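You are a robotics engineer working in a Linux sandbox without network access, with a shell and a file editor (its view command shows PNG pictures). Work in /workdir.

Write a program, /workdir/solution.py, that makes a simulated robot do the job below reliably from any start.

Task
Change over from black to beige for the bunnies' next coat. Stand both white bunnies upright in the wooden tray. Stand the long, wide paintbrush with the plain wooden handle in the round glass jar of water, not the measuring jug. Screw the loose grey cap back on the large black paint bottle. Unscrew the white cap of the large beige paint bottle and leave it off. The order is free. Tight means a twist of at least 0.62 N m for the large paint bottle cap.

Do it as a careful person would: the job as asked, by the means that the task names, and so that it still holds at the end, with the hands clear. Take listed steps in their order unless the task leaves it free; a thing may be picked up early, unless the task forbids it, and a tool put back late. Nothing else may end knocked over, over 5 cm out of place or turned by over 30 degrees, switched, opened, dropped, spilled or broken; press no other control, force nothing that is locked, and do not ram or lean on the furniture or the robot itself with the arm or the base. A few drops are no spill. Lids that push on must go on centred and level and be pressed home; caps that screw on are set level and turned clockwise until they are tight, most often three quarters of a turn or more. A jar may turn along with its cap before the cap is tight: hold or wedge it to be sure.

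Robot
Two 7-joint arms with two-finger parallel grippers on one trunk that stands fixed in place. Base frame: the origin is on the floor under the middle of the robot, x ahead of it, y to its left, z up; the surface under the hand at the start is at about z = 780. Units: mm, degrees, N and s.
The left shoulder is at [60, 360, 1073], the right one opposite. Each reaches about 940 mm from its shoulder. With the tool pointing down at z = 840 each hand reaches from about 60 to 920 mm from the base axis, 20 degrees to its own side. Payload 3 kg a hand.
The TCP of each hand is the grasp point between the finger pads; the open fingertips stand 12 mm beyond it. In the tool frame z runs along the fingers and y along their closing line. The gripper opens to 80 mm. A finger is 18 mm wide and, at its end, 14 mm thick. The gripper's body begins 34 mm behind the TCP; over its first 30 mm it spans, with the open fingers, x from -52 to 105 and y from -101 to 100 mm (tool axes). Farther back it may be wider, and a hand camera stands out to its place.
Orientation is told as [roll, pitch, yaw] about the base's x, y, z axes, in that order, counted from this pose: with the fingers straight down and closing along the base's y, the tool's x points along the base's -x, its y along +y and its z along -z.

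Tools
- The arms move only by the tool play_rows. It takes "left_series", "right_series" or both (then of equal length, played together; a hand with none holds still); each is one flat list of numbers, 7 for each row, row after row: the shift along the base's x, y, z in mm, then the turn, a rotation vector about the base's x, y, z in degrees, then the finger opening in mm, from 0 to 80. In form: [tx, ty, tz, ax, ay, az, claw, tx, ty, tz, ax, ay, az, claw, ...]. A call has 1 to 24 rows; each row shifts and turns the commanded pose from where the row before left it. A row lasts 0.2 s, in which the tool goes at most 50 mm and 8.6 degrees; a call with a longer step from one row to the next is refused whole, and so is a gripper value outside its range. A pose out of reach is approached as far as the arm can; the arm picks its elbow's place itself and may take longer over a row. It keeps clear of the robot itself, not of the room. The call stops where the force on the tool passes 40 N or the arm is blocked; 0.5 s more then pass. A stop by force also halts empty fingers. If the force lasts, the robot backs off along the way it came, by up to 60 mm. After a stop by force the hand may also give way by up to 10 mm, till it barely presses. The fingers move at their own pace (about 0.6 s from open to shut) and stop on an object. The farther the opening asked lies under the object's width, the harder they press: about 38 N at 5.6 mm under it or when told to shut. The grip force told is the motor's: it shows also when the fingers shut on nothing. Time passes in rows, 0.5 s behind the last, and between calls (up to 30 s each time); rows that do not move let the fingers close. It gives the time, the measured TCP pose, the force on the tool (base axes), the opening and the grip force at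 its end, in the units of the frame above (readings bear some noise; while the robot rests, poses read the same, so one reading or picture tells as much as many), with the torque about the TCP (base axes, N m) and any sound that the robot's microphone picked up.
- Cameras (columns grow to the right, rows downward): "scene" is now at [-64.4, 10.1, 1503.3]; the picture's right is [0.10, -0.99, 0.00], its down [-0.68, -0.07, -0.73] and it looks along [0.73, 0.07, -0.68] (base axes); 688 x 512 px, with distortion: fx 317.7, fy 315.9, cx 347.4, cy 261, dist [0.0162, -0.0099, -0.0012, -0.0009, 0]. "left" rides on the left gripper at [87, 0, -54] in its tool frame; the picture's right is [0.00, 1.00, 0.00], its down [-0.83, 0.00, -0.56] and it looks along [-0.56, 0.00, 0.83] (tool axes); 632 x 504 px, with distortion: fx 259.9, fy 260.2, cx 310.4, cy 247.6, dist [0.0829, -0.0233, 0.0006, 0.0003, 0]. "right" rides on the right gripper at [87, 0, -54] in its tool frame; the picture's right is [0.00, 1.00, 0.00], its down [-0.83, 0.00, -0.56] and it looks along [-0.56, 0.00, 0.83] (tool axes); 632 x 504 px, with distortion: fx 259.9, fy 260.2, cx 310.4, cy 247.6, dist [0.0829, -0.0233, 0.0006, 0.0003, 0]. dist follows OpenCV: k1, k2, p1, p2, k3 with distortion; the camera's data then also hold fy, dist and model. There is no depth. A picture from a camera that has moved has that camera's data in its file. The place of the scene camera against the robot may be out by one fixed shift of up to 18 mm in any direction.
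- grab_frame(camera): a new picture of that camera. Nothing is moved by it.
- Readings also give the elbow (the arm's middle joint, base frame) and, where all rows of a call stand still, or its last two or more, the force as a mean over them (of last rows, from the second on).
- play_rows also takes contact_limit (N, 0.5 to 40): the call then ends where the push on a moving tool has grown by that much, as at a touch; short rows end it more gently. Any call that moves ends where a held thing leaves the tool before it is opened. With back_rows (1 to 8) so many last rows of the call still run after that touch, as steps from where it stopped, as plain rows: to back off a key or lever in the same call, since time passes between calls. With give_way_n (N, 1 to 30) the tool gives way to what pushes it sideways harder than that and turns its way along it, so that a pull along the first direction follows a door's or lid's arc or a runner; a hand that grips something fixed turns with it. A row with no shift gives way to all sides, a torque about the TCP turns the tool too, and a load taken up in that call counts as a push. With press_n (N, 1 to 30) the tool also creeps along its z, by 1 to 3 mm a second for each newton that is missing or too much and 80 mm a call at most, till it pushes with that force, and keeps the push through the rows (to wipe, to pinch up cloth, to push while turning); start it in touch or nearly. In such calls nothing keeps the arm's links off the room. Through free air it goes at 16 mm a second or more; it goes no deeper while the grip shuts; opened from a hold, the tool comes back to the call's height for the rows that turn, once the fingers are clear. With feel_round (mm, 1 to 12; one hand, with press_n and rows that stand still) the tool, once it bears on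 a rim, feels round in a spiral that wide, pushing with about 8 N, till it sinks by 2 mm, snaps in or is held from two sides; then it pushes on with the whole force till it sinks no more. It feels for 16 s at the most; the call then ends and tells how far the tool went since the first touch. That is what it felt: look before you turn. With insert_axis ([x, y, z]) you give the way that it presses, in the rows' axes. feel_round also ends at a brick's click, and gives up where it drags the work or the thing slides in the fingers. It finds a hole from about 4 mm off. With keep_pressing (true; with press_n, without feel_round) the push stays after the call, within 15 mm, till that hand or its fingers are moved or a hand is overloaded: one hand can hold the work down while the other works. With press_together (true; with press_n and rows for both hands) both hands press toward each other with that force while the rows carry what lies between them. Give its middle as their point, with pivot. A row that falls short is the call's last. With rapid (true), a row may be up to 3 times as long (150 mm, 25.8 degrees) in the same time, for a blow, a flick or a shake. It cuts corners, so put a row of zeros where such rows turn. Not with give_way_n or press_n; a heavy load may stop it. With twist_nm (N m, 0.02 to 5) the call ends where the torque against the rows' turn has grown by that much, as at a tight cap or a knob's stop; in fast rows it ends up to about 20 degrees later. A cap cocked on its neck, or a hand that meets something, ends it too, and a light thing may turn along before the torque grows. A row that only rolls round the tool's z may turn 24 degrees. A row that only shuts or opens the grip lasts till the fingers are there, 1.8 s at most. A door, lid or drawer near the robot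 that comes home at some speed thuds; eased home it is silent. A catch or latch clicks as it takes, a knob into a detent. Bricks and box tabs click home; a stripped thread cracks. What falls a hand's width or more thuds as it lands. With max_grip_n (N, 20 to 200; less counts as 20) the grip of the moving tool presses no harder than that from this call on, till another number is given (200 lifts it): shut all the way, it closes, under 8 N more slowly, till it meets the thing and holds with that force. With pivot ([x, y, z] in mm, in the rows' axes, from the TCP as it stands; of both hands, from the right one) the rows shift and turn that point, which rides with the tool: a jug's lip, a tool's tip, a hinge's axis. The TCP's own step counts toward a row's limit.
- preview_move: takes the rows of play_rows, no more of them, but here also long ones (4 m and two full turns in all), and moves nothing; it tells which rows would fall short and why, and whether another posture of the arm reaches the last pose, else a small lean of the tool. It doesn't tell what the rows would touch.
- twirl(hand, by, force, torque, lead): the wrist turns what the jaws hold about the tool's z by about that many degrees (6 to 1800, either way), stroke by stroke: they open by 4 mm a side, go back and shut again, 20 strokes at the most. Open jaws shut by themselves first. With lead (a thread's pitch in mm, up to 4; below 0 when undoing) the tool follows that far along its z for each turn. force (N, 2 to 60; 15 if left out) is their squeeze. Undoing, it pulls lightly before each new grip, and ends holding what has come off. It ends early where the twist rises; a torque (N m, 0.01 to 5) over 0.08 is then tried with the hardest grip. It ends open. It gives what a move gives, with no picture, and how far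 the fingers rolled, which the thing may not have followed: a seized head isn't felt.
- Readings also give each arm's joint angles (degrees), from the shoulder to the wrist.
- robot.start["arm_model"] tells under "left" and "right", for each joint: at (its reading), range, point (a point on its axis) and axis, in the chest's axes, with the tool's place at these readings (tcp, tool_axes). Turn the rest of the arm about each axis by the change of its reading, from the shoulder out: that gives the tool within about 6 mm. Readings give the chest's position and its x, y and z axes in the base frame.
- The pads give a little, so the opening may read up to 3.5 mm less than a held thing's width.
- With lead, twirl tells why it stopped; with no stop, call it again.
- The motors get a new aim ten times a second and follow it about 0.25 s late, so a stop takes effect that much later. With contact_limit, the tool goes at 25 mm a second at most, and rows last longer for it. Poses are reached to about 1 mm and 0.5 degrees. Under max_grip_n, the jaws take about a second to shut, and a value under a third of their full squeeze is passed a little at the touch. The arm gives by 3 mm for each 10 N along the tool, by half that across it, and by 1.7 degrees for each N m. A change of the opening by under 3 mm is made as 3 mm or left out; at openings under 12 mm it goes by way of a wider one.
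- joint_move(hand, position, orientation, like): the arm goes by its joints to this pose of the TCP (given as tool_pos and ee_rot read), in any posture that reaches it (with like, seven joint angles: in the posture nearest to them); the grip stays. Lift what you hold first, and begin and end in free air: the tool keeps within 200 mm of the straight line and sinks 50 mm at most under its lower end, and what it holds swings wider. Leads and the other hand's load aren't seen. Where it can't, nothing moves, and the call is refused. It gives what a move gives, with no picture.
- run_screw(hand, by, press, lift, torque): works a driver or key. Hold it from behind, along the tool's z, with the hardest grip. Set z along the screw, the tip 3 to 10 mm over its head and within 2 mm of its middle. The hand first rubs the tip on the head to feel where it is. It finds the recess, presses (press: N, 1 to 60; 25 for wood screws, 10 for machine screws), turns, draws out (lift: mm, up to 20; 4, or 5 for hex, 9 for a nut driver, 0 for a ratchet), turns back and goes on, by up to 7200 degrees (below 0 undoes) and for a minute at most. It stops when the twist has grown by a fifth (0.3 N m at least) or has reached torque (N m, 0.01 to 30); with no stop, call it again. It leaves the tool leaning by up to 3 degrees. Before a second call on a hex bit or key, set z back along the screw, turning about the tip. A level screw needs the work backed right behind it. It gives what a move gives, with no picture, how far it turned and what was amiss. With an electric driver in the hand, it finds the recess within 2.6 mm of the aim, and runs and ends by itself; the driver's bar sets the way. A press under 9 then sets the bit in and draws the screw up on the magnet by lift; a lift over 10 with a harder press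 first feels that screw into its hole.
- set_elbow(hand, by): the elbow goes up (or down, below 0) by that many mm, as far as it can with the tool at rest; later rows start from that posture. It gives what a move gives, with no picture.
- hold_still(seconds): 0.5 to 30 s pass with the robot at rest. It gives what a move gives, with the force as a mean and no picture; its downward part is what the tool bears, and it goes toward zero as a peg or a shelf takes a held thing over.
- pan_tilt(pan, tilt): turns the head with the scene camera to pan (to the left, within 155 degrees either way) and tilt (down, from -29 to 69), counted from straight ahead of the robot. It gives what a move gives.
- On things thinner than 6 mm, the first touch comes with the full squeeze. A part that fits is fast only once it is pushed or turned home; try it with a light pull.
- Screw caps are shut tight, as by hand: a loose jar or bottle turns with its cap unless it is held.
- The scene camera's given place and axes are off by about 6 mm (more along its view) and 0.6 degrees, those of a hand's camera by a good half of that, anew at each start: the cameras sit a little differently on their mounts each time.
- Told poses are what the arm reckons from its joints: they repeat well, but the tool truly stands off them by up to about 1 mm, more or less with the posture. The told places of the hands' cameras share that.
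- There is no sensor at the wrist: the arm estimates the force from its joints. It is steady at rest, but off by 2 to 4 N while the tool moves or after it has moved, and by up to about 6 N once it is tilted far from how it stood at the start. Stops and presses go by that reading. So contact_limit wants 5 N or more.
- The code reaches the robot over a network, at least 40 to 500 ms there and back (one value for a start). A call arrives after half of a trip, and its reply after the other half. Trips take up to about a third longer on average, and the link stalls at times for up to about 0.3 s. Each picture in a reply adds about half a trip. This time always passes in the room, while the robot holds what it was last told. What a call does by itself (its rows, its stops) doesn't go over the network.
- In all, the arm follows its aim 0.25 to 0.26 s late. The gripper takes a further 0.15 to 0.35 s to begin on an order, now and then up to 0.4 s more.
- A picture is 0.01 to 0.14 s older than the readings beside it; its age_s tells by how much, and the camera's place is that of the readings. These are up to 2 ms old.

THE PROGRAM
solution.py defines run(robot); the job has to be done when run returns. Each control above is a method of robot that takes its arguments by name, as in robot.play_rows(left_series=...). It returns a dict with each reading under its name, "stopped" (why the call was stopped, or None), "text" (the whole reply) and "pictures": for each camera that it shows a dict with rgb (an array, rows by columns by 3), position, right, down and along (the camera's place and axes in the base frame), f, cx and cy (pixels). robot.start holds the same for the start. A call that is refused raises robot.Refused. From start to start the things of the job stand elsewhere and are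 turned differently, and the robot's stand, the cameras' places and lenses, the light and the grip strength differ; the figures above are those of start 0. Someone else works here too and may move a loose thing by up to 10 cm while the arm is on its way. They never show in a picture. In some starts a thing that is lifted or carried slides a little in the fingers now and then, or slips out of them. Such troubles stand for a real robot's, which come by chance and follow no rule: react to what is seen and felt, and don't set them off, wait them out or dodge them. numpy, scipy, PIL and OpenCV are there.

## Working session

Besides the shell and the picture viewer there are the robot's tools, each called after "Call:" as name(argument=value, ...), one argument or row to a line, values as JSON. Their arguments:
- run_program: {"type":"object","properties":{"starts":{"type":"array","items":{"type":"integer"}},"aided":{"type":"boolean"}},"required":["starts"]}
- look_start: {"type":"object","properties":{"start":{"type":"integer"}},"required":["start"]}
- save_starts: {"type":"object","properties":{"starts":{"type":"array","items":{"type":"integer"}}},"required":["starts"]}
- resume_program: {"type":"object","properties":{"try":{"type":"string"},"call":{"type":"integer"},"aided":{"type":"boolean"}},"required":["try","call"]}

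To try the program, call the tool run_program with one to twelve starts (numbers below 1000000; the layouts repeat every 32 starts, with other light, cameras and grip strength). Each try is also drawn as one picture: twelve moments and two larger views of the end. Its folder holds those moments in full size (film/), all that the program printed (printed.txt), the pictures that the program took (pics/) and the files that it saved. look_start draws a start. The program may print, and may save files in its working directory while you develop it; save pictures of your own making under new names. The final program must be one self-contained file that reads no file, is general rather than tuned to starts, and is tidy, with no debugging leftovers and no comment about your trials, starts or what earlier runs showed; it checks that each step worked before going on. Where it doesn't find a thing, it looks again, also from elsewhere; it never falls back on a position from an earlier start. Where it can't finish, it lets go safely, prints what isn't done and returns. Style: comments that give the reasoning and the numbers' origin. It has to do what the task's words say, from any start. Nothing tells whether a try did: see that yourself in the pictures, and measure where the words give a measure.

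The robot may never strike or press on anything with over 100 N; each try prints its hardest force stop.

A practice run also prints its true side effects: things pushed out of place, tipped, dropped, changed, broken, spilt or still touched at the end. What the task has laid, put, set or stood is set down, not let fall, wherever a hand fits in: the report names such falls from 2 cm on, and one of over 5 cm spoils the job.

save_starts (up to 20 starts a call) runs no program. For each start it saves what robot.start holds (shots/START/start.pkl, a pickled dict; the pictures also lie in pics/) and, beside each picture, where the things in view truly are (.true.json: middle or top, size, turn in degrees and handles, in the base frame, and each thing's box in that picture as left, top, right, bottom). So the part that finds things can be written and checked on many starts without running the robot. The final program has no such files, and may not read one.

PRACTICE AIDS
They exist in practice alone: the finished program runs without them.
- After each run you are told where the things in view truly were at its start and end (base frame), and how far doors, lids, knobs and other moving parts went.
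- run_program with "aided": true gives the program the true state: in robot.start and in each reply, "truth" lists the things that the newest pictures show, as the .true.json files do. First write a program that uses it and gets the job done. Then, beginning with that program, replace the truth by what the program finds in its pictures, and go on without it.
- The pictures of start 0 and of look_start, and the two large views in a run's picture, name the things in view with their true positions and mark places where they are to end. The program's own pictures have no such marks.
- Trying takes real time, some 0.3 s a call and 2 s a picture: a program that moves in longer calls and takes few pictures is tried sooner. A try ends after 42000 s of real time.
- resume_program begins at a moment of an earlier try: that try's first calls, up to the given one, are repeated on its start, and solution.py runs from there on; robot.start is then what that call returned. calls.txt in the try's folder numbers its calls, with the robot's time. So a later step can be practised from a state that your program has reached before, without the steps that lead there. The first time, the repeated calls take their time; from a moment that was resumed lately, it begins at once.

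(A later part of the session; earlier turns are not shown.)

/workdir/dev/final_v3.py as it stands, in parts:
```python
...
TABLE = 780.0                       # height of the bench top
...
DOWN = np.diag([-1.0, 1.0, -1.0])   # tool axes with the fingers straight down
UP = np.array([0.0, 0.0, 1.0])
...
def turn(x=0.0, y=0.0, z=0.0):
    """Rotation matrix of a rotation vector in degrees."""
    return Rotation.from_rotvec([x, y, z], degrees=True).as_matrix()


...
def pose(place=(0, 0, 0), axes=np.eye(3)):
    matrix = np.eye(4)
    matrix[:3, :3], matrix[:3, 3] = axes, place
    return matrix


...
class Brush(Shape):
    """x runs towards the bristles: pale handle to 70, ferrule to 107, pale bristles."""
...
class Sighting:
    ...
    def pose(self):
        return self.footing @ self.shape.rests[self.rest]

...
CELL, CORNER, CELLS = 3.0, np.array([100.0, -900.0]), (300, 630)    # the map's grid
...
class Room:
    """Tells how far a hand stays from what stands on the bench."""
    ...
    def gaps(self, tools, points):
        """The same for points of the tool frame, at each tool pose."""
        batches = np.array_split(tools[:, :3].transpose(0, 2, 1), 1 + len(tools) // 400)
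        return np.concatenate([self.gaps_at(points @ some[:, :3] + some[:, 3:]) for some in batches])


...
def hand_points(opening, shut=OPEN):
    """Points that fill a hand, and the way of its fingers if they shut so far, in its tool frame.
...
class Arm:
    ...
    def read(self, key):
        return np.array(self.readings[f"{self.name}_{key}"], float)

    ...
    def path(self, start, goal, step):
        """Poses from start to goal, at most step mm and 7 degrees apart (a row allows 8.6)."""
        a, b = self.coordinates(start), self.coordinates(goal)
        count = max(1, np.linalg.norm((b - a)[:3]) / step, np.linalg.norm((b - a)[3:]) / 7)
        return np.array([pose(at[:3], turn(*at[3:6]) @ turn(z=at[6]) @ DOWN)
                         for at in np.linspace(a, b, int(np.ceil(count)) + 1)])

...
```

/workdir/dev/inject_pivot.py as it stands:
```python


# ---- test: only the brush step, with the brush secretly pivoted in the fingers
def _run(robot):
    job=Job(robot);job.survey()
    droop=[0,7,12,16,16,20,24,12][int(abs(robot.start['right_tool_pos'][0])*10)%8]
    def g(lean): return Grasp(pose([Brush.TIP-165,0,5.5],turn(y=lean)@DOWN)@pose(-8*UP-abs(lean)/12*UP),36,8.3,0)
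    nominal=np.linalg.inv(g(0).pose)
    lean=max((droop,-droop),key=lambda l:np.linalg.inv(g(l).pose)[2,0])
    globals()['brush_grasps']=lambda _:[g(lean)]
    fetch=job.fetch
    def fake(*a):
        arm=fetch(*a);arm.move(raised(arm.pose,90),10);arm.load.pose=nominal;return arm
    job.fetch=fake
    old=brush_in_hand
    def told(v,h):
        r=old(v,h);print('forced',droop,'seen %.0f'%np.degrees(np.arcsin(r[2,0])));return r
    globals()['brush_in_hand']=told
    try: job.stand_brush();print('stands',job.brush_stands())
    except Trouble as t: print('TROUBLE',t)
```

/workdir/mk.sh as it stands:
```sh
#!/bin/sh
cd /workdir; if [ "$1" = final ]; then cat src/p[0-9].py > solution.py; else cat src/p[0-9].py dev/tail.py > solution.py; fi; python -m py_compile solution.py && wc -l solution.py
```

Call:
run_program(
  starts=[362,300,301,302,303,304,305,306,307,309],
  aided=true,
)

```text
start 362: the program ran to its end; ended at 125 s after 43 calls; force stops 0; side effects: none; picture: runs/068_start362/film.png
truly, at the start (base frame, mm): bunny figurine middle [634.0, 17.0, 810.0], turned 128.0 degrees; wooden tray top [334.0, 212.0, 785.0], turned -91.0 degrees; bunny figurine middle [688.0, 184.0, 810.0], turned 151.0 degrees; wide flat paintbrush middle [585.0, -356.0, 785.0], turned 82.0 degrees; rinse jar middle [325.0, -542.0, 828.0], turned -164.0 degrees; large paint bottle middle [627.0, -148.0, 851.0], turned -112.0 degrees; large paint bottle middle [463.0, 118.0, 851.0], turned 31.0 degrees; large paint bottle cap middle [463.0, 118.0, 919.0], turned 30.0 degrees; wooden tray middle [334.0, 212.0, 791.0], turned -91.0 degrees; large paint bottle cap middle [470.0, -250.0, 792.0], turned -90.0 degrees; banding wheel plate middle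 [650.0, 395.0, 820.0], turned to 0.0 degrees (shut 0.0, open 360.0); lower palette sheet middle [678.0, 41.0, 780.0], its own corners [[557.0, 178.0, 783.0], [568.0, -87.0, 781.0], [792.0, -90.0, 780.0], [787.0, 190.0, 786.0]], 100% lying open; upper palette sheet middle [682.0, 35.0, 781.0], its own corners [[556.0, 172.0, 783.0], [584.0, -111.0, 787.0], [798.0, -104.0, 785.0], [786.0, 188.0, 786.0]], 100% lying open; paint cup middle [695.0, -295.0, 798.0], turned -90.0 degrees; paint cup middle [675.0, -370.0, 798.0], turned -90.0 degrees; paint cup middle [713.0, -218.0, 798.0], turned -90.0 degrees
truly, at the end (base frame, mm): bunny figurine middle [634.0, 17.0, 810.0], turned 128.0 degrees; wooden tray top [334.0, 212.0, 785.0], turned -91.0 degrees; bunny figurine middle [688.0, 184.0, 810.0], turned 151.0 degrees; wide flat paintbrush middle [571.0, -354.0, 785.0], turned 85.0 degrees; rinse jar middle [325.0, -542.0, 828.0], turned -164.0 degrees; large paint bottle middle [627.0, -148.0, 851.0], turned -112.0 degrees; large paint bottle middle [463.0, 118.0, 851.0], turned 31.0 degrees; paint cup middle [675.0, -370.0, 798.0], turned -90.0 degrees; large paint bottle cap middle [470.0, -250.0, 792.0], turned -90.0 degrees; paint cup middle [695.0, -295.0, 798.0], turned -90.0 degrees; paint cup middle [713.0, -218.0, 798.0], turned -90.0 degrees; wooden stir stick middle [775.0, -450.0, 781.0], turned -86.0 degrees; wooden stir stick middle [797.0, -462.0, 781.0], turned -93.0 degrees; small paint bottle cap middle [860.0, -415.0, 865.0], turned -76.0 degrees; small paint bottle middle [860.0, -415.0, 823.0], turned -76.0 degrees; small paint bottle cap middle [868.0, -483.0, 865.0], turned -91.0 degrees
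truly, parts that move: banding wheel plate turns from 0 (shut) to 360 (open) degrees: 0 at the start, 0 to 0 on the way, 0 at the end; craft dryer switch slides from 0 (shut) to 12 (open) mm: 0 at the start, 0 to 0 on the way, 0 at the end
TROUBLE there was no room to grasp the brush
time 125 cpu 33 pictures 14

start 300: the program ran to its end; ended at 105 s after 41 calls; force stops 1, the hardest at 40 N; side effects: none; picture: runs/068_start300/film.png
truly, at the start (base frame, mm): bunny figurine middle [584.0, -27.0, 810.0], turned 32.0 degrees; wooden tray top [327.0, 323.0, 785.0], turned 114.0 degrees; bunny figurine middle [538.0, 136.0, 810.0], turned -173.0 degrees; wide flat paintbrush middle [535.0, -356.0, 785.0], turned 82.0 degrees; rinse jar middle [362.0, -442.0, 828.0], turned -92.0 degrees; large paint bottle middle [577.0, -148.0, 851.0], turned -113.0 degrees; large paint bottle middle [334.0, -19.0, 851.0], turned 103.0 degrees; large paint bottle cap middle [334.0, -19.0, 919.0], turned 103.0 degrees; paint cup middle [625.0, -370.0, 798.0], turned -90.0 degrees; paint cup middle [645.0, -295.0, 798.0], turned -90.0 degrees; large paint bottle cap middle [420.0, -250.0, 792.0], turned -90.0 degrees; lower palette sheet middle [627.0, 40.0, 780.0], its own corners [[505.0, 176.0, 782.0], [518.0, -89.0, 781.0], [742.0, -91.0, 780.0], [735.0, 189.0, 786.0]], 100% lying open; upper palette sheet middle [631.0, 33.0, 781.0], its own corners [[504.0, 170.0, 782.0], [535.0, -114.0, 786.0], [749.0, -104.0, 785.0], [734.0, 188.0, 787.0]], 100% lying open; paint cup middle [663.0, -218.0, 798.0], turned -90.0 degrees; small paint bottle cap middle [810.0, -415.0, 865.0], turned -76.0 degrees; wooden stir stick middle [725.0, -450.0,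 781.0], turned -86.0 degrees
truly, at the end (base frame, mm): bunny figurine middle [584.0, -27.0, 810.0], turned 32.0 degrees; wooden tray top [327.0, 323.0, 785.0], turned 114.0 degrees; bunny figurine middle [538.0, 136.0, 810.0], turned -173.0 degrees; wide flat paintbrush middle [527.0, -356.0, 785.0], turned 84.0 degrees; rinse jar middle [362.0, -442.0, 828.0], turned -92.0 degrees; large paint bottle middle [577.0, -148.0, 851.0], turned -113.0 degrees; large paint bottle middle [334.0, -19.0, 851.0], turned 103.0 degrees; paint cup middle [625.0, -370.0, 798.0], turned -90.0 degrees; large paint bottle cap middle [420.0, -250.0, 792.0], turned -90.0 degrees; paint cup middle [645.0, -295.0, 798.0], turned -90.0 degrees; paint cup middle [663.0, -218.0, 798.0], turned -90.0 degrees; wooden stir stick middle [725.0, -450.0, 781.0], turned -86.0 degrees; wooden stir stick middle [747.0, -462.0, 781.0], turned -93.0 degrees; small paint bottle cap middle [810.0, -415.0, 865.0], turned -76.0 degrees; small paint bottle middle [810.0, -415.0, 823.0], turned -76.0 degrees; banding wheel plate middle [600.0, 395.0, 820.0], turned to 0.0 degrees (shut 0.0, open 360.0)
truly, parts that move: banding wheel plate turns from 0 (shut) to 360 (open) degrees: 0 at the start, 0 to 0 on the way, 0 at the end; craft dryer switch slides from 0 (shut) to 12 (open) mm: 0 at the start, 0 to 0 on the way, 0 at the end
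TROUBLE there was no room to grasp the brush
time 105 cpu 34 pictures 14

start 301: the program ran to its end; ended at 107 s after 41 calls; force stops 1, the hardest at 40 N; side effects: none; picture: runs/068_start301/film.png
truly, at the start (base frame, mm): bunny figurine middle [701.0, 229.0, 810.0], turned 145.0 degrees; wooden tray top [383.0, 430.0, 785.0], turned -104.0 degrees; bunny figurine middle [599.0, 133.0, 810.0], turned -153.0 degrees; wide flat paintbrush middle [585.0, -256.0, 785.0], turned 82.0 degrees; rinse jar middle [351.0, -361.0, 828.0], turned 75.0 degrees; large paint bottle middle [627.0, -48.0, 851.0], turned -112.0 degrees; large paint bottle middle [516.0, 126.0, 851.0], turned 108.0 degrees; large paint bottle cap middle [516.0, 126.0, 919.0], turned 108.0 degrees; paint cup middle [675.0, -270.0, 798.0], turned -90.0 degrees; lower palette sheet middle [677.0, 140.0, 780.0], its own corners [[555.0, 276.0, 783.0], [568.0, 11.0, 781.0], [792.0, 9.0, 780.0], [785.0, 290.0, 786.0]], 100% lying open; small paint bottle cap middle [860.0, -315.0, 865.0], turned -76.0 degrees; upper palette sheet middle [681.0, 133.0, 781.0], its own corners [[554.0, 270.0, 783.0], [585.0, -13.0, 787.0], [799.0, -4.0, 785.0], [784.0, 288.0, 787.0]], 100% lying open; paint cup middle [695.0, -195.0, 798.0], turned -90.0 degrees; small paint bottle cap middle [868.0, -383.0, 865.0], turned -91.0 degrees; banding wheel plate middle [650.0, 495.0, 820.0], turned to 0.0 degrees (shut 0.0, open 360.0); fine paintbrush middle [803.0, -529.0, 862.0], turned 153.0 degrees
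truly, at the end (base frame, mm): bunny figurine middle [701.0, 229.0, 810.0], turned 145.0 degrees; wooden tray top [383.0, 430.0, 785.0], turned -104.0 degrees; bunny figurine middle [599.0, 133.0, 810.0], turned -153.0 degrees; wide flat paintbrush middle [576.0, -257.0, 785.0], turned 84.0 degrees; rinse jar middle [351.0, -361.0, 828.0], turned 75.0 degrees; large paint bottle middle [627.0, -48.0, 851.0], turned -112.0 degrees; large paint bottle middle [516.0, 126.0, 851.0], turned 108.0 degrees; paint cup middle [675.0, -270.0, 798.0], turned -90.0 degrees; large paint bottle cap middle [470.0, -150.0, 792.0], turned -90.0 degrees; paint cup middle [695.0, -195.0, 798.0], turned -90.0 degrees; paint cup middle [713.0, -118.0, 798.0], turned -90.0 degrees; wooden stir stick middle [775.0, -350.0, 781.0], turned -86.0 degrees; wooden stir stick middle [797.0, -362.0, 781.0], turned -93.0 degrees; wooden tray middle [383.0, 430.0, 791.0], turned -104.0 degrees; small paint bottle cap middle [860.0, -315.0, 865.0], turned -76.0 degrees; small paint bottle middle [860.0, -315.0, 823.0], turned -76.0 degrees
truly, parts that move: banding wheel plate turns from 0 (shut) to 360 (open) degrees: 0 at the start, 0 to 0 on the way, 0 at the end
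TROUBLE there was no room to grasp the brush
time 107 cpu 32 pictures 14

start 302: the program ran to its end; ended at 120 s after 43 calls; force stops 0; side effects: none; picture: runs/068_start302/film.png
truly, at the start (base frame, mm): bunny figurine middle [759.0, -44.0, 810.0], turned -170.0 degrees; wooden tray top [417.0, 373.0, 785.0], turned -90.0 degrees; bunny figurine middle [616.0, 109.0, 810.0], turned 73.0 degrees; wide flat paintbrush middle [635.0, -306.0, 785.0], turned 82.0 degrees; rinse jar middle [369.0, -545.0, 828.0], turned 83.0 degrees; large paint bottle middle [677.0, -98.0, 851.0], turned -113.0 degrees; large paint bottle middle [378.0, 106.0, 851.0], turned -92.0 degrees; large paint bottle cap middle [520.0, -200.0, 792.0], turned -90.0 degrees; large paint bottle cap middle [378.0, 106.0, 919.0], turned -92.0 degrees; paint cup middle [725.0, -320.0, 798.0], turned -90.0 degrees; paint cup middle [745.0, -245.0, 798.0], turned -90.0 degrees; lower palette sheet middle [727.0, 90.0, 780.0], its own corners [[605.0, 226.0, 783.0], [618.0, -39.0, 781.0], [842.0, -41.0, 780.0], [835.0, 239.0, 786.0]], 100% lying open; upper palette sheet middle [731.0, 83.0, 781.0], its own corners [[604.0, 220.0, 783.0], [635.0, -64.0, 785.0], [849.0, -55.0, 784.0], [834.0, 237.0, 787.0]], 100% lying open; paint cup middle [763.0, -168.0, 798.0], turned -90.0 degrees
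truly, at the end (base frame, mm): bunny figurine middle [759.0, -44.0, 810.0], turned -170.0 degrees; wooden tray top [417.0, 373.0, 785.0], turned -90.0 degrees; bunny figurine middle [616.0, 109.0, 810.0], turned 73.0 degrees; wide flat paintbrush middle [560.0, -259.0, 785.0], turned 105.0 degrees; rinse jar middle [369.0, -545.0, 828.0], turned 83.0 degrees; large paint bottle middle [677.0, -98.0, 851.0], turned -113.0 degrees; large paint bottle middle [378.0, 106.0, 851.0], turned -92.0 degrees; paint cup middle [725.0, -320.0, 798.0], turned -90.0 degrees; large paint bottle cap middle [509.0, -201.0, 792.0], turned -87.0 degrees; paint cup middle [745.0, -245.0, 798.0], turned -90.0 degrees; paint cup middle [763.0, -168.0, 798.0], turned -90.0 degrees; wooden stir stick middle [825.0, -400.0, 781.0], turned -86.0 degrees; wooden stir stick middle [847.0, -412.0, 781.0], turned -93.0 degrees; wooden tray middle [417.0, 373.0, 791.0], turned -90.0 degrees; small paint bottle middle [910.0, -365.0, 823.0], turned -76.0 degrees; small paint bottle cap middle [910.0, -365.0, 865.0], turned -76.0 degrees
truly, parts that move: banding wheel plate turns from 0 (shut) to 360 (open) degrees: 0 at the start, 0 to 0 on the way, 0 at the end
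TROUBLE there was no room to grasp the brush
time 119 cpu 34 pictures 14

start 303: the program ran to its end; ended at 118 s after 41 calls; force stops 0; side effects: none; picture: runs/068_start303/film.png
truly, at the start (base frame, mm): bunny figurine middle [640.0, 105.0, 810.0], turned 6.0 degrees; wooden tray top [505.0, 416.0, 785.0], turned -92.0 degrees; bunny figurine middle [657.0, 196.0, 810.0], turned -3.0 degrees; wide flat paintbrush middle [635.0, -306.0, 785.0], turned 82.0 degrees; rinse jar middle [492.0, -502.0, 828.0], turned 121.0 degrees; large paint bottle middle [677.0, -98.0, 851.0], turned -112.0 degrees; large paint bottle middle [546.0, -105.0, 851.0], turned -85.0 degrees; large paint bottle cap middle [546.0, -105.0, 919.0], turned -85.0 degrees; large paint bottle cap middle [520.0, -200.0, 792.0], turned -90.0 degrees; paint cup middle [725.0, -320.0, 798.0], turned -90.0 degrees; paint cup middle [745.0, -245.0, 798.0], turned -90.0 degrees; paint cup middle [763.0, -168.0, 798.0], turned -90.0 degrees; lower palette sheet middle [727.0, 90.0, 780.0], its own corners [[605.0, 226.0, 782.0], [618.0, -39.0, 781.0], [842.0, -41.0, 780.0], [835.0, 240.0, 787.0]], 100% lying open; upper palette sheet middle [731.0, 83.0, 781.0], its own corners [[604.0, 220.0, 783.0], [635.0, -63.0, 787.0], [849.0, -54.0, 785.0], [834.0, 238.0, 787.0]], 100% lying open; small paint bottle cap middle [910.0, -365.0, 865.0], turned -76.0 degrees; wooden stir stick middle [825.0, -400.0, 781.0], turned -86.0 degrees
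truly, at the end (base frame, mm): bunny figurine middle [640.0, 105.0, 810.0], turned 6.0 degrees; wooden tray top [505.0, 416.0, 785.0], turned -92.0 degrees; bunny figurine middle [657.0, 196.0, 810.0], turned -3.0 degrees; wide flat paintbrush middle [621.0, -306.0, 785.0], turned 85.0 degrees; rinse jar middle [492.0, -502.0, 828.0], turned 121.0 degrees; large paint bottle middle [677.0, -98.0, 851.0], turned -112.0 degrees; large paint bottle middle [546.0, -105.0, 851.0], turned -85.0 degrees; paint cup middle [725.0, -320.0, 798.0], turned -90.0 degrees; large paint bottle cap middle [520.0, -200.0, 792.0], turned -90.0 degrees; paint cup middle [745.0, -245.0, 798.0], turned -90.0 degrees; paint cup middle [763.0, -168.0, 798.0], turned -90.0 degrees; large paint bottle cap middle [546.0, -105.0, 919.0], turned -85.0 degrees; wooden stir stick middle [825.0, -400.0, 781.0], turned -86.0 degrees; wooden stir stick middle [847.0, -412.0, 781.0], turned -93.0 degrees; wooden tray middle [505.0, 416.0, 791.0], turned -92.0 degrees; small paint bottle cap middle [910.0, -365.0, 865.0], turned -76.0 degrees
truly, parts that move: banding wheel plate turns from 0 (shut) to 360 (open) degrees: 0 at the start, 0 to 0 on the way, 0 at the end
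TROUBLE there was no room to grasp the brush
time 118 cpu 34 pictures 14

start 304: the program ran to its end; ended at 111 s after 45 calls; force stops 0; side effects: none; picture: runs/068_start304/film.png
truly, at the start (base frame, mm): bunny figurine middle [582.0, 264.0, 810.0], turned 61.0 degrees; wooden tray top [391.0, 665.0, 785.0], turned 101.0 degrees; bunny figurine middle [668.0, 131.0, 810.0], turned 29.0 degrees; wide flat paintbrush middle [585.0, -156.0, 785.0], turned 82.0 degrees; rinse jar middle [366.0, -306.0, 828.0], turned 14.0 degrees; large paint bottle middle [627.0, 52.0, 851.0], turned -113.0 degrees; large paint bottle middle [430.0, 286.0, 851.0], turned 131.0 degrees; large paint bottle cap middle [430.0, 286.0, 919.0], turned 131.0 degrees; large paint bottle cap middle [470.0, -50.0, 792.0], turned -90.0 degrees; paint cup middle [675.0, -170.0, 798.0], turned -90.0 degrees; paint cup middle [695.0, -95.0, 798.0], turned -90.0 degrees; paint cup middle [713.0, -18.0, 798.0], turned -90.0 degrees; small paint bottle cap middle [860.0, -215.0, 865.0], turned -76.0 degrees; wooden stir stick middle [775.0, -250.0, 781.0], turned -86.0 degrees; small paint bottle cap middle [868.0, -283.0, 865.0], turned -91.0 degrees; small paint bottle middle [860.0, -215.0, 823.0], turned -76.0 degrees
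truly, at the end (base frame, mm): bunny figurine middle [582.0, 264.0, 810.0], turned 61.0 degrees; wooden tray top [391.0, 665.0, 785.0], turned 101.0 degrees; bunny figurine middle [668.0, 131.0, 810.0], turned 29.0 degrees; wide flat paintbrush middle [570.0, -157.0, 785.0], turned 84.0 degrees; rinse jar middle [366.0, -306.0, 828.0], turned 14.0 degrees; large paint bottle middle [627.0, 52.0, 851.0], turned -113.0 degrees; large paint bottle middle [430.0, 286.0, 851.0], turned 131.0 degrees; paint cup middle [675.0, -170.0, 798.0], turned -90.0 degrees; large paint bottle cap middle [470.0, -50.0, 792.0], turned -90.0 degrees; paint cup middle [695.0, -95.0, 798.0], turned -90.0 degrees; paint cup middle [713.0, -18.0, 798.0], turned -90.0 degrees; wooden stir stick middle [775.0, -250.0, 781.0], turned -86.0 degrees; large paint bottle cap middle [430.0, 286.0, 919.0], turned 131.0 degrees; wooden stir stick middle [797.0, -262.0, 781.0], turned -93.0 degrees; wooden tray middle [391.0, 665.0, 791.0], turned 101.0 degrees; small paint bottle cap middle [868.0, -283.0, 865.0], turned -91.0 degrees
truly, parts that move: banding wheel plate turns from 0 (shut) to 360 (open) degrees: 0 at the start, 0 to 0 on the way, 0 at the end
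TROUBLE there was no room to grasp the brush
time 111 cpu 32 pictures 14

start 305: the program ran to its end; ended at 159 s after 65 calls; force stops 0; side effects: none; picture: runs/068_start305/film.png
truly, at the start (base frame, mm): bunny figurine middle [774.0, -61.0, 810.0], turned -53.0 degrees; wooden tray top [436.0, 149.0, 785.0], turned 124.0 degrees; bunny figurine middle [715.0, 65.0, 810.0], turned 25.0 degrees; wide flat paintbrush middle [635.0, -356.0, 785.0], turned 82.0 degrees; rinse jar middle [394.0, -307.0, 828.0], turned 11.0 degrees; large paint bottle middle [677.0, -148.0, 851.0], turned -112.0 degrees; large paint bottle middle [490.0, -113.0, 851.0], turned -176.0 degrees; large paint bottle cap middle [490.0, -113.0, 919.0], turned -177.0 degrees; lower palette sheet middle [727.0, 40.0, 780.0], its own corners [[605.0, 176.0, 783.0], [618.0, -89.0, 781.0], [842.0, -91.0, 780.0], [835.0, 190.0, 786.0]], 100% lying open; upper palette sheet middle [731.0, 33.0, 781.0], its own corners [[604.0, 170.0, 783.0], [635.0, -113.0, 787.0], [849.0, -104.0, 786.0], [834.0, 188.0, 787.0]], 100% lying open; large paint bottle cap middle [520.0, -250.0, 792.0], turned -90.0 degrees; banding wheel plate middle [700.0, 395.0, 820.0], turned to 0.0 degrees (shut 0.0, open 360.0)
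truly, at the end (base frame, mm): bunny figurine middle [774.0, -61.0, 810.0], turned -53.0 degrees; wooden tray top [436.0, 149.0, 785.0], turned 124.0 degrees; bunny figurine middle [715.0, 65.0, 810.0], turned 25.0 degrees; wide flat paintbrush middle [356.0, -307.0, 892.0], turned -1.0 degrees; rinse jar middle [394.0, -307.0, 828.0], turned 11.0 degrees; large paint bottle middle [677.0, -148.0, 851.0], turned -112.0 degrees; large paint bottle middle [490.0, -113.0, 851.0], turned -176.0 degrees; large paint bottle cap middle [490.0, -113.0, 919.0], turned -177.0 degrees; large paint bottle cap middle [520.0, -250.0, 792.0], turned -90.0 degrees; banding wheel plate middle [700.0, 395.0, 820.0], turned to 0.0 degrees (shut 0.0, open 360.0); banding wheel middle [700.0, 395.0, 797.0], turned -90.0 degrees; craft dryer middle [730.0, 594.0, 809.0], turned -135.0 degrees; paint cup middle [725.0, -370.0, 798.0], turned -90.0 degrees; wooden tray middle [436.0, 149.0, 791.0], turned 124.0 degrees
truly, parts that move: banding wheel plate turns from 0 (shut) to 360 (open) degrees: 0 at the start, 0 to 0 on the way, 0 at the end
forced 0 seen -0
stands True
time 157 cpu 35 pictures 20

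start 306: the program ran to its end; ended at 182 s after 67 calls; force stops 0; side effects: none; picture: runs/068_start306/film.png
truly, at the start (base frame, mm): bunny figurine middle [630.0, 7.0, 810.0], turned 134.0 degrees; wooden tray top [351.0, 337.0, 785.0], turned -13.0 degrees; bunny figurine middle [693.0, 149.0, 810.0], turned 1.0 degrees; wide flat paintbrush middle [535.0, -356.0, 785.0], turned 82.0 degrees; rinse jar middle [331.0, -589.0, 828.0], turned -90.0 degrees; large paint bottle middle [577.0, -148.0, 851.0], turned -112.0 degrees; large paint bottle middle [335.0, 11.0, 851.0], turned -142.0 degrees; paint cup middle [625.0, -370.0, 798.0], turned -90.0 degrees; large paint bottle cap middle [420.0, -250.0, 792.0], turned -90.0 degrees; paint cup middle [645.0, -295.0, 798.0], turned -90.0 degrees; large paint bottle cap middle [335.0, 11.0, 919.0], turned -142.0 degrees; paint cup middle [663.0, -218.0, 798.0], turned -90.0 degrees; small paint bottle cap middle [810.0, -415.0, 865.0], turned -76.0 degrees; lower palette sheet middle [627.0, 40.0, 780.0], its own corners [[505.0, 176.0, 783.0], [518.0, -89.0, 781.0], [742.0, -91.0, 780.0], [735.0, 190.0, 786.0]], 100% lying open; upper palette sheet middle [631.0, 33.0, 781.0], its own corners [[504.0, 170.0, 783.0], [535.0, -113.0, 786.0], [749.0, -104.0, 785.0], [734.0, 188.0, 786.0]], 100% lying open; wooden stir stick middle [725.0, -450.0, 781.0], turned -86.0 degrees
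truly, at the end (base frame, mm): bunny figurine middle [630.0, 7.0, 810.0], turned 134.0 degrees; wooden tray top [351.0, 337.0, 785.0], turned -13.0 degrees; bunny figurine middle [693.0, 149.0, 810.0], turned 1.0 degrees; wide flat paintbrush middle [293.0, -588.0, 892.0], turned 0.0 degrees; rinse jar middle [331.0, -589.0, 828.0], turned -90.0 degrees; large paint bottle middle [577.0, -148.0, 851.0], turned -112.0 degrees; large paint bottle middle [335.0, 11.0, 851.0], turned -142.0 degrees; wooden tray middle [351.0, 337.0, 791.0], turned -13.0 degrees; banding wheel plate middle [600.0, 395.0, 820.0], turned to 0.0 degrees (shut 0.0, open 360.0); banding wheel middle [600.0, 395.0, 797.0], turned -90.0 degrees; craft dryer middle [630.0, 594.0, 809.0], turned -135.0 degrees; craft dryer switch middle [670.0, 611.0, 829.0], slid to 0.0 (shut 0.0, open 12.0); cleaning rag middle [583.0, -687.0, 781.0], its own corners [[491.0, -608.0, 781.0], [503.0, -775.0, 781.0], [670.0, -764.0, 783.0], [658.0, -597.0, 781.0]], 100% lying open
truly, parts that move: banding wheel plate turns from 0 (shut) to 360 (open) degrees: 0 at the start, 0 to 0 on the way, 0 at the end; craft dryer switch slides from 0 (shut) to 12 (open) mm: 0 at the start, 0 to 0 on the way, 0 at the end
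forced 0 seen -0
stands True
time 179 cpu 35 pictures 20

start 307: the program ran to its end; ended at 117 s after 40 calls; force stops 0; side effects: none; picture: runs/068_start307/film.png
truly, at the start (base frame, mm): bunny figurine middle [694.0, 157.0, 810.0], turned 84.0 degrees; wooden tray top [401.0, 260.0, 785.0], turned -105.0 degrees; bunny figurine middle [754.0, 29.0, 810.0], turned 36.0 degrees; wide flat paintbrush middle [635.0, -306.0, 785.0], turned 82.0 degrees; rinse jar middle [390.0, -394.0, 828.0], turned -160.0 degrees; large paint bottle middle [677.0, -98.0, 851.0], turned -112.0 degrees; large paint bottle middle [373.0, -140.0, 851.0], turned 51.0 degrees; large paint bottle cap middle [373.0, -140.0, 919.0], turned 51.0 degrees; large paint bottle cap middle [520.0, -200.0, 792.0], turned -90.0 degrees; lower palette sheet middle [727.0, 90.0, 780.0], its own corners [[605.0, 226.0, 783.0], [618.0, -39.0, 781.0], [842.0, -41.0, 780.0], [835.0, 240.0, 786.0]], 100% lying open; upper palette sheet middle [731.0, 83.0, 781.0], its own corners [[604.0, 220.0, 783.0], [635.0, -63.0, 787.0], [849.0, -54.0, 785.0], [834.0, 238.0, 787.0]], 100% lying open; wooden tray middle [401.0, 260.0, 791.0], turned -105.0 degrees; paint cup middle [725.0, -320.0, 798.0], turned -90.0 degrees
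truly, at the end (base frame, mm): bunny figurine middle [694.0, 157.0, 810.0], turned 84.0 degrees; wooden tray top [401.0, 260.0, 785.0], turned -105.0 degrees; bunny figurine middle [754.0, 29.0, 810.0], turned 36.0 degrees; wide flat paintbrush middle [621.0, -305.0, 785.0], turned 84.0 degrees; rinse jar middle [390.0, -394.0, 828.0], turned -160.0 degrees; large paint bottle middle [677.0, -98.0, 851.0], turned -112.0 degrees; large paint bottle middle [373.0, -140.0, 851.0], turned 51.0 degrees; paint cup middle [725.0, -320.0, 798.0], turned -90.0 degrees; large paint bottle cap middle [520.0, -200.0, 792.0], turned -90.0 degrees; paint cup middle [745.0, -245.0, 798.0], turned -90.0 degrees; paint cup middle [763.0, -168.0, 798.0], turned -90.0 degrees; wooden stir stick middle [825.0, -400.0, 781.0], turned -86.0 degrees; wooden stir stick middle [847.0, -412.0, 781.0], turned -93.0 degrees; large paint bottle cap middle [373.0, -140.0, 919.0], turned 51.0 degrees; small paint bottle cap middle [910.0, -365.0, 865.0], turned -76.0 degrees; small paint bottle middle [910.0, -365.0, 823.0], turned -76.0 degrees
truly, parts that move: banding wheel plate turns from 0 (shut) to 360 (open) degrees: 0 at the start, 0 to 0 on the way, 0 at the end
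TROUBLE there was no room to grasp the brush
time 117 cpu 32 pictures 14

start 309: the program ran to its end; ended at 151 s after 67 calls; force stops 0; side effects: none; picture: runs/068_start309/film.png
truly, at the start (base frame, mm): bunny figurine middle [567.0, 294.0, 810.0], turned -177.0 degrees; wooden tray top [434.0, 291.0, 785.0], turned -90.0 degrees; bunny figurine middle [675.0, 100.0, 810.0], turned -29.0 degrees; wide flat paintbrush middle [585.0, -206.0, 785.0], turned 82.0 degrees; rinse jar middle [416.0, -464.0, 828.0], turned 106.0 degrees; large paint bottle middle [627.0, 2.0, 851.0], turned -113.0 degrees; large paint bottle middle [515.0, 26.0, 851.0], turned 63.0 degrees; large paint bottle cap middle [515.0, 26.0, 919.0], turned 63.0 degrees; large paint bottle cap middle [470.0, -100.0, 792.0], turned -90.0 degrees; paint cup middle [675.0, -220.0, 798.0], turned -90.0 degrees; paint cup middle [695.0, -145.0, 798.0], turned -90.0 degrees; wooden tray middle [434.0, 291.0, 791.0], turned -90.0 degrees; lower palette sheet middle [677.0, 190.0, 780.0], its own corners [[555.0, 326.0, 781.0], [568.0, 61.0, 781.0], [792.0, 59.0, 780.0], [785.0, 339.0, 786.0]], 100% lying open; upper palette sheet middle [681.0, 183.0, 781.0], its own corners [[554.0, 319.0, 781.0], [586.0, 36.0, 787.0], [799.0, 46.0, 785.0], [783.0, 338.0, 787.0]], 100% lying open; paint cup middle [713.0, -68.0, 798.0], turned -90.0 degrees; small paint bottle cap middle [860.0, -265.0, 865.0], turned -76.0 degrees
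truly, at the end (base frame, mm): bunny figurine middle [567.0, 294.0, 810.0], turned -177.0 degrees; wooden tray top [434.0, 291.0, 785.0], turned -90.0 degrees; bunny figurine middle [675.0, 100.0, 810.0], turned -29.0 degrees; wide flat paintbrush middle [378.0, -464.0, 892.0], turned -1.0 degrees; rinse jar middle [416.0, -464.0, 828.0], turned 106.0 degrees; large paint bottle middle [627.0, 2.0, 851.0], turned -113.0 degrees; large paint bottle middle [515.0, 26.0, 851.0], turned 63.0 degrees; wooden tray middle [434.0, 291.0, 791.0], turned -90.0 degrees; banding wheel plate middle [650.0, 545.0, 820.0], turned to 0.0 degrees (shut 0.0, open 360.0); banding wheel middle [650.0, 545.0, 797.0], turned -90.0 degrees; cleaning rag middle [633.0, -537.0, 781.0], its own corners [[541.0, -458.0, 781.0], [553.0, -625.0, 781.0], [720.0, -614.0, 783.0], [708.0, -448.0, 781.0]], 100% lying open; fine paintbrush middle [803.0, -479.0, 862.0], turned 153.0 degrees
truly, parts that move: banding wheel plate turns from 0 (shut) to 360 (open) degrees: 0 at the start, 0 to 0 on the way, 0 at the end
forced 0 seen -0
stands True
time 150 cpu 34 pictures 20
```

```bash
cd /workdir && cp dev/final_v3.py solution.py
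```

```text
(no output)
```

```bash
cd /workdir && for s in 300 301 303; do grep -h "stop" runs/068_start$s/log.txt | cut -c1-330; echo; done; python3 - <<'E'
s=open('dev/inject_pivot.py').read()
s=s.replace("pose([Brush.TIP-165,0,5.5],turn(y=lean)@DOWN)@pose(-8*UP-abs(lean)/12*UP)","pose([Brush.TIP-165,0,13.5+abs(lean)/8],turn(y=lean)@DOWN)")
s=s.replace("[0,7,12,16,16,20,24,12]","[16,7,12,16,16,20,24,12]").replace("    fetch=job.fetch\n","    fetch=job.fetch;job.drag_free=lambda *a:None\n")
open('dev/inject_pivot.py','w').write(s)
import sys;sys.path.insert(0,'dev')
from final_v3 import *
room=Room(np.zeros(CELLS,np.float32))
for lean in (0,7,-7,12,16,20,24):
    old=pose([500,-300,TABLE+5.5],turn(y=lean)@DOWN)@pose(-8*UP-abs(lean)/12*UP)
    t=pose([500,-300,TABLE+13.5+abs(lean)/8],turn(y=lean)@DOWN);print(lean,room.gaps(np.array([old,t]),hand_points(36,8)))
E
```

```text
 100.2    stop right 535.4 -355.7 803.4 0.0 0.4 -0.0 0.0 | stopped in row 9 (right hand): the force on the tool changed by as much as was asked; the commanded pose now lies on the row's line, as far along as the tool got
 103.3    stop right 514.0 -355.3 801.3 -0.2 0.1 0.0 -0.1 | stops so far: 1, the hardest at 40 N stopped in row 13 (right hand): the force on the tool passed its limit at 40 N (the readings are from after the stop); the commanded pose is now the measured one

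 101.8    stop right 585.7 -252.7 803.2 -0.1 -0.4 0.0 -0.1 | stopped in row 11 (right hand): the force on the tool changed by as much as was asked; the commanded pose now lies on the row's line, as far along as the tool got
 105.0    stop right 562.2 -252.4 800.8 -0.3 -0.2 0.0 -0.0 | stops so far: 1, the hardest at 40 N stopped in row 14 (right hand): the force on the tool passed its limit at 40 N (the readings are from after the stop); the commanded pose is now the measured one

 110.5    stop right 636.5 -304.7 803.5 0.1 0.3 -0.0 -0.1 | stopped in row 11 (right hand): the force on the tool changed by as much as was asked; the commanded pose now lies on the row's line, as far along as the tool got

0 [24 24]
7 [24 24]
-7 [24 24]
12 [ 0 24]
16 [ 0 24]
20 [ 0 24]
24 [ 0 24]
```

```bash
cd /workdir && ./mk.sh && cat dev/inject_pivot.py >> solution.py && python3 -m py_compile solution.py
```

```text
1949 solution.py
```

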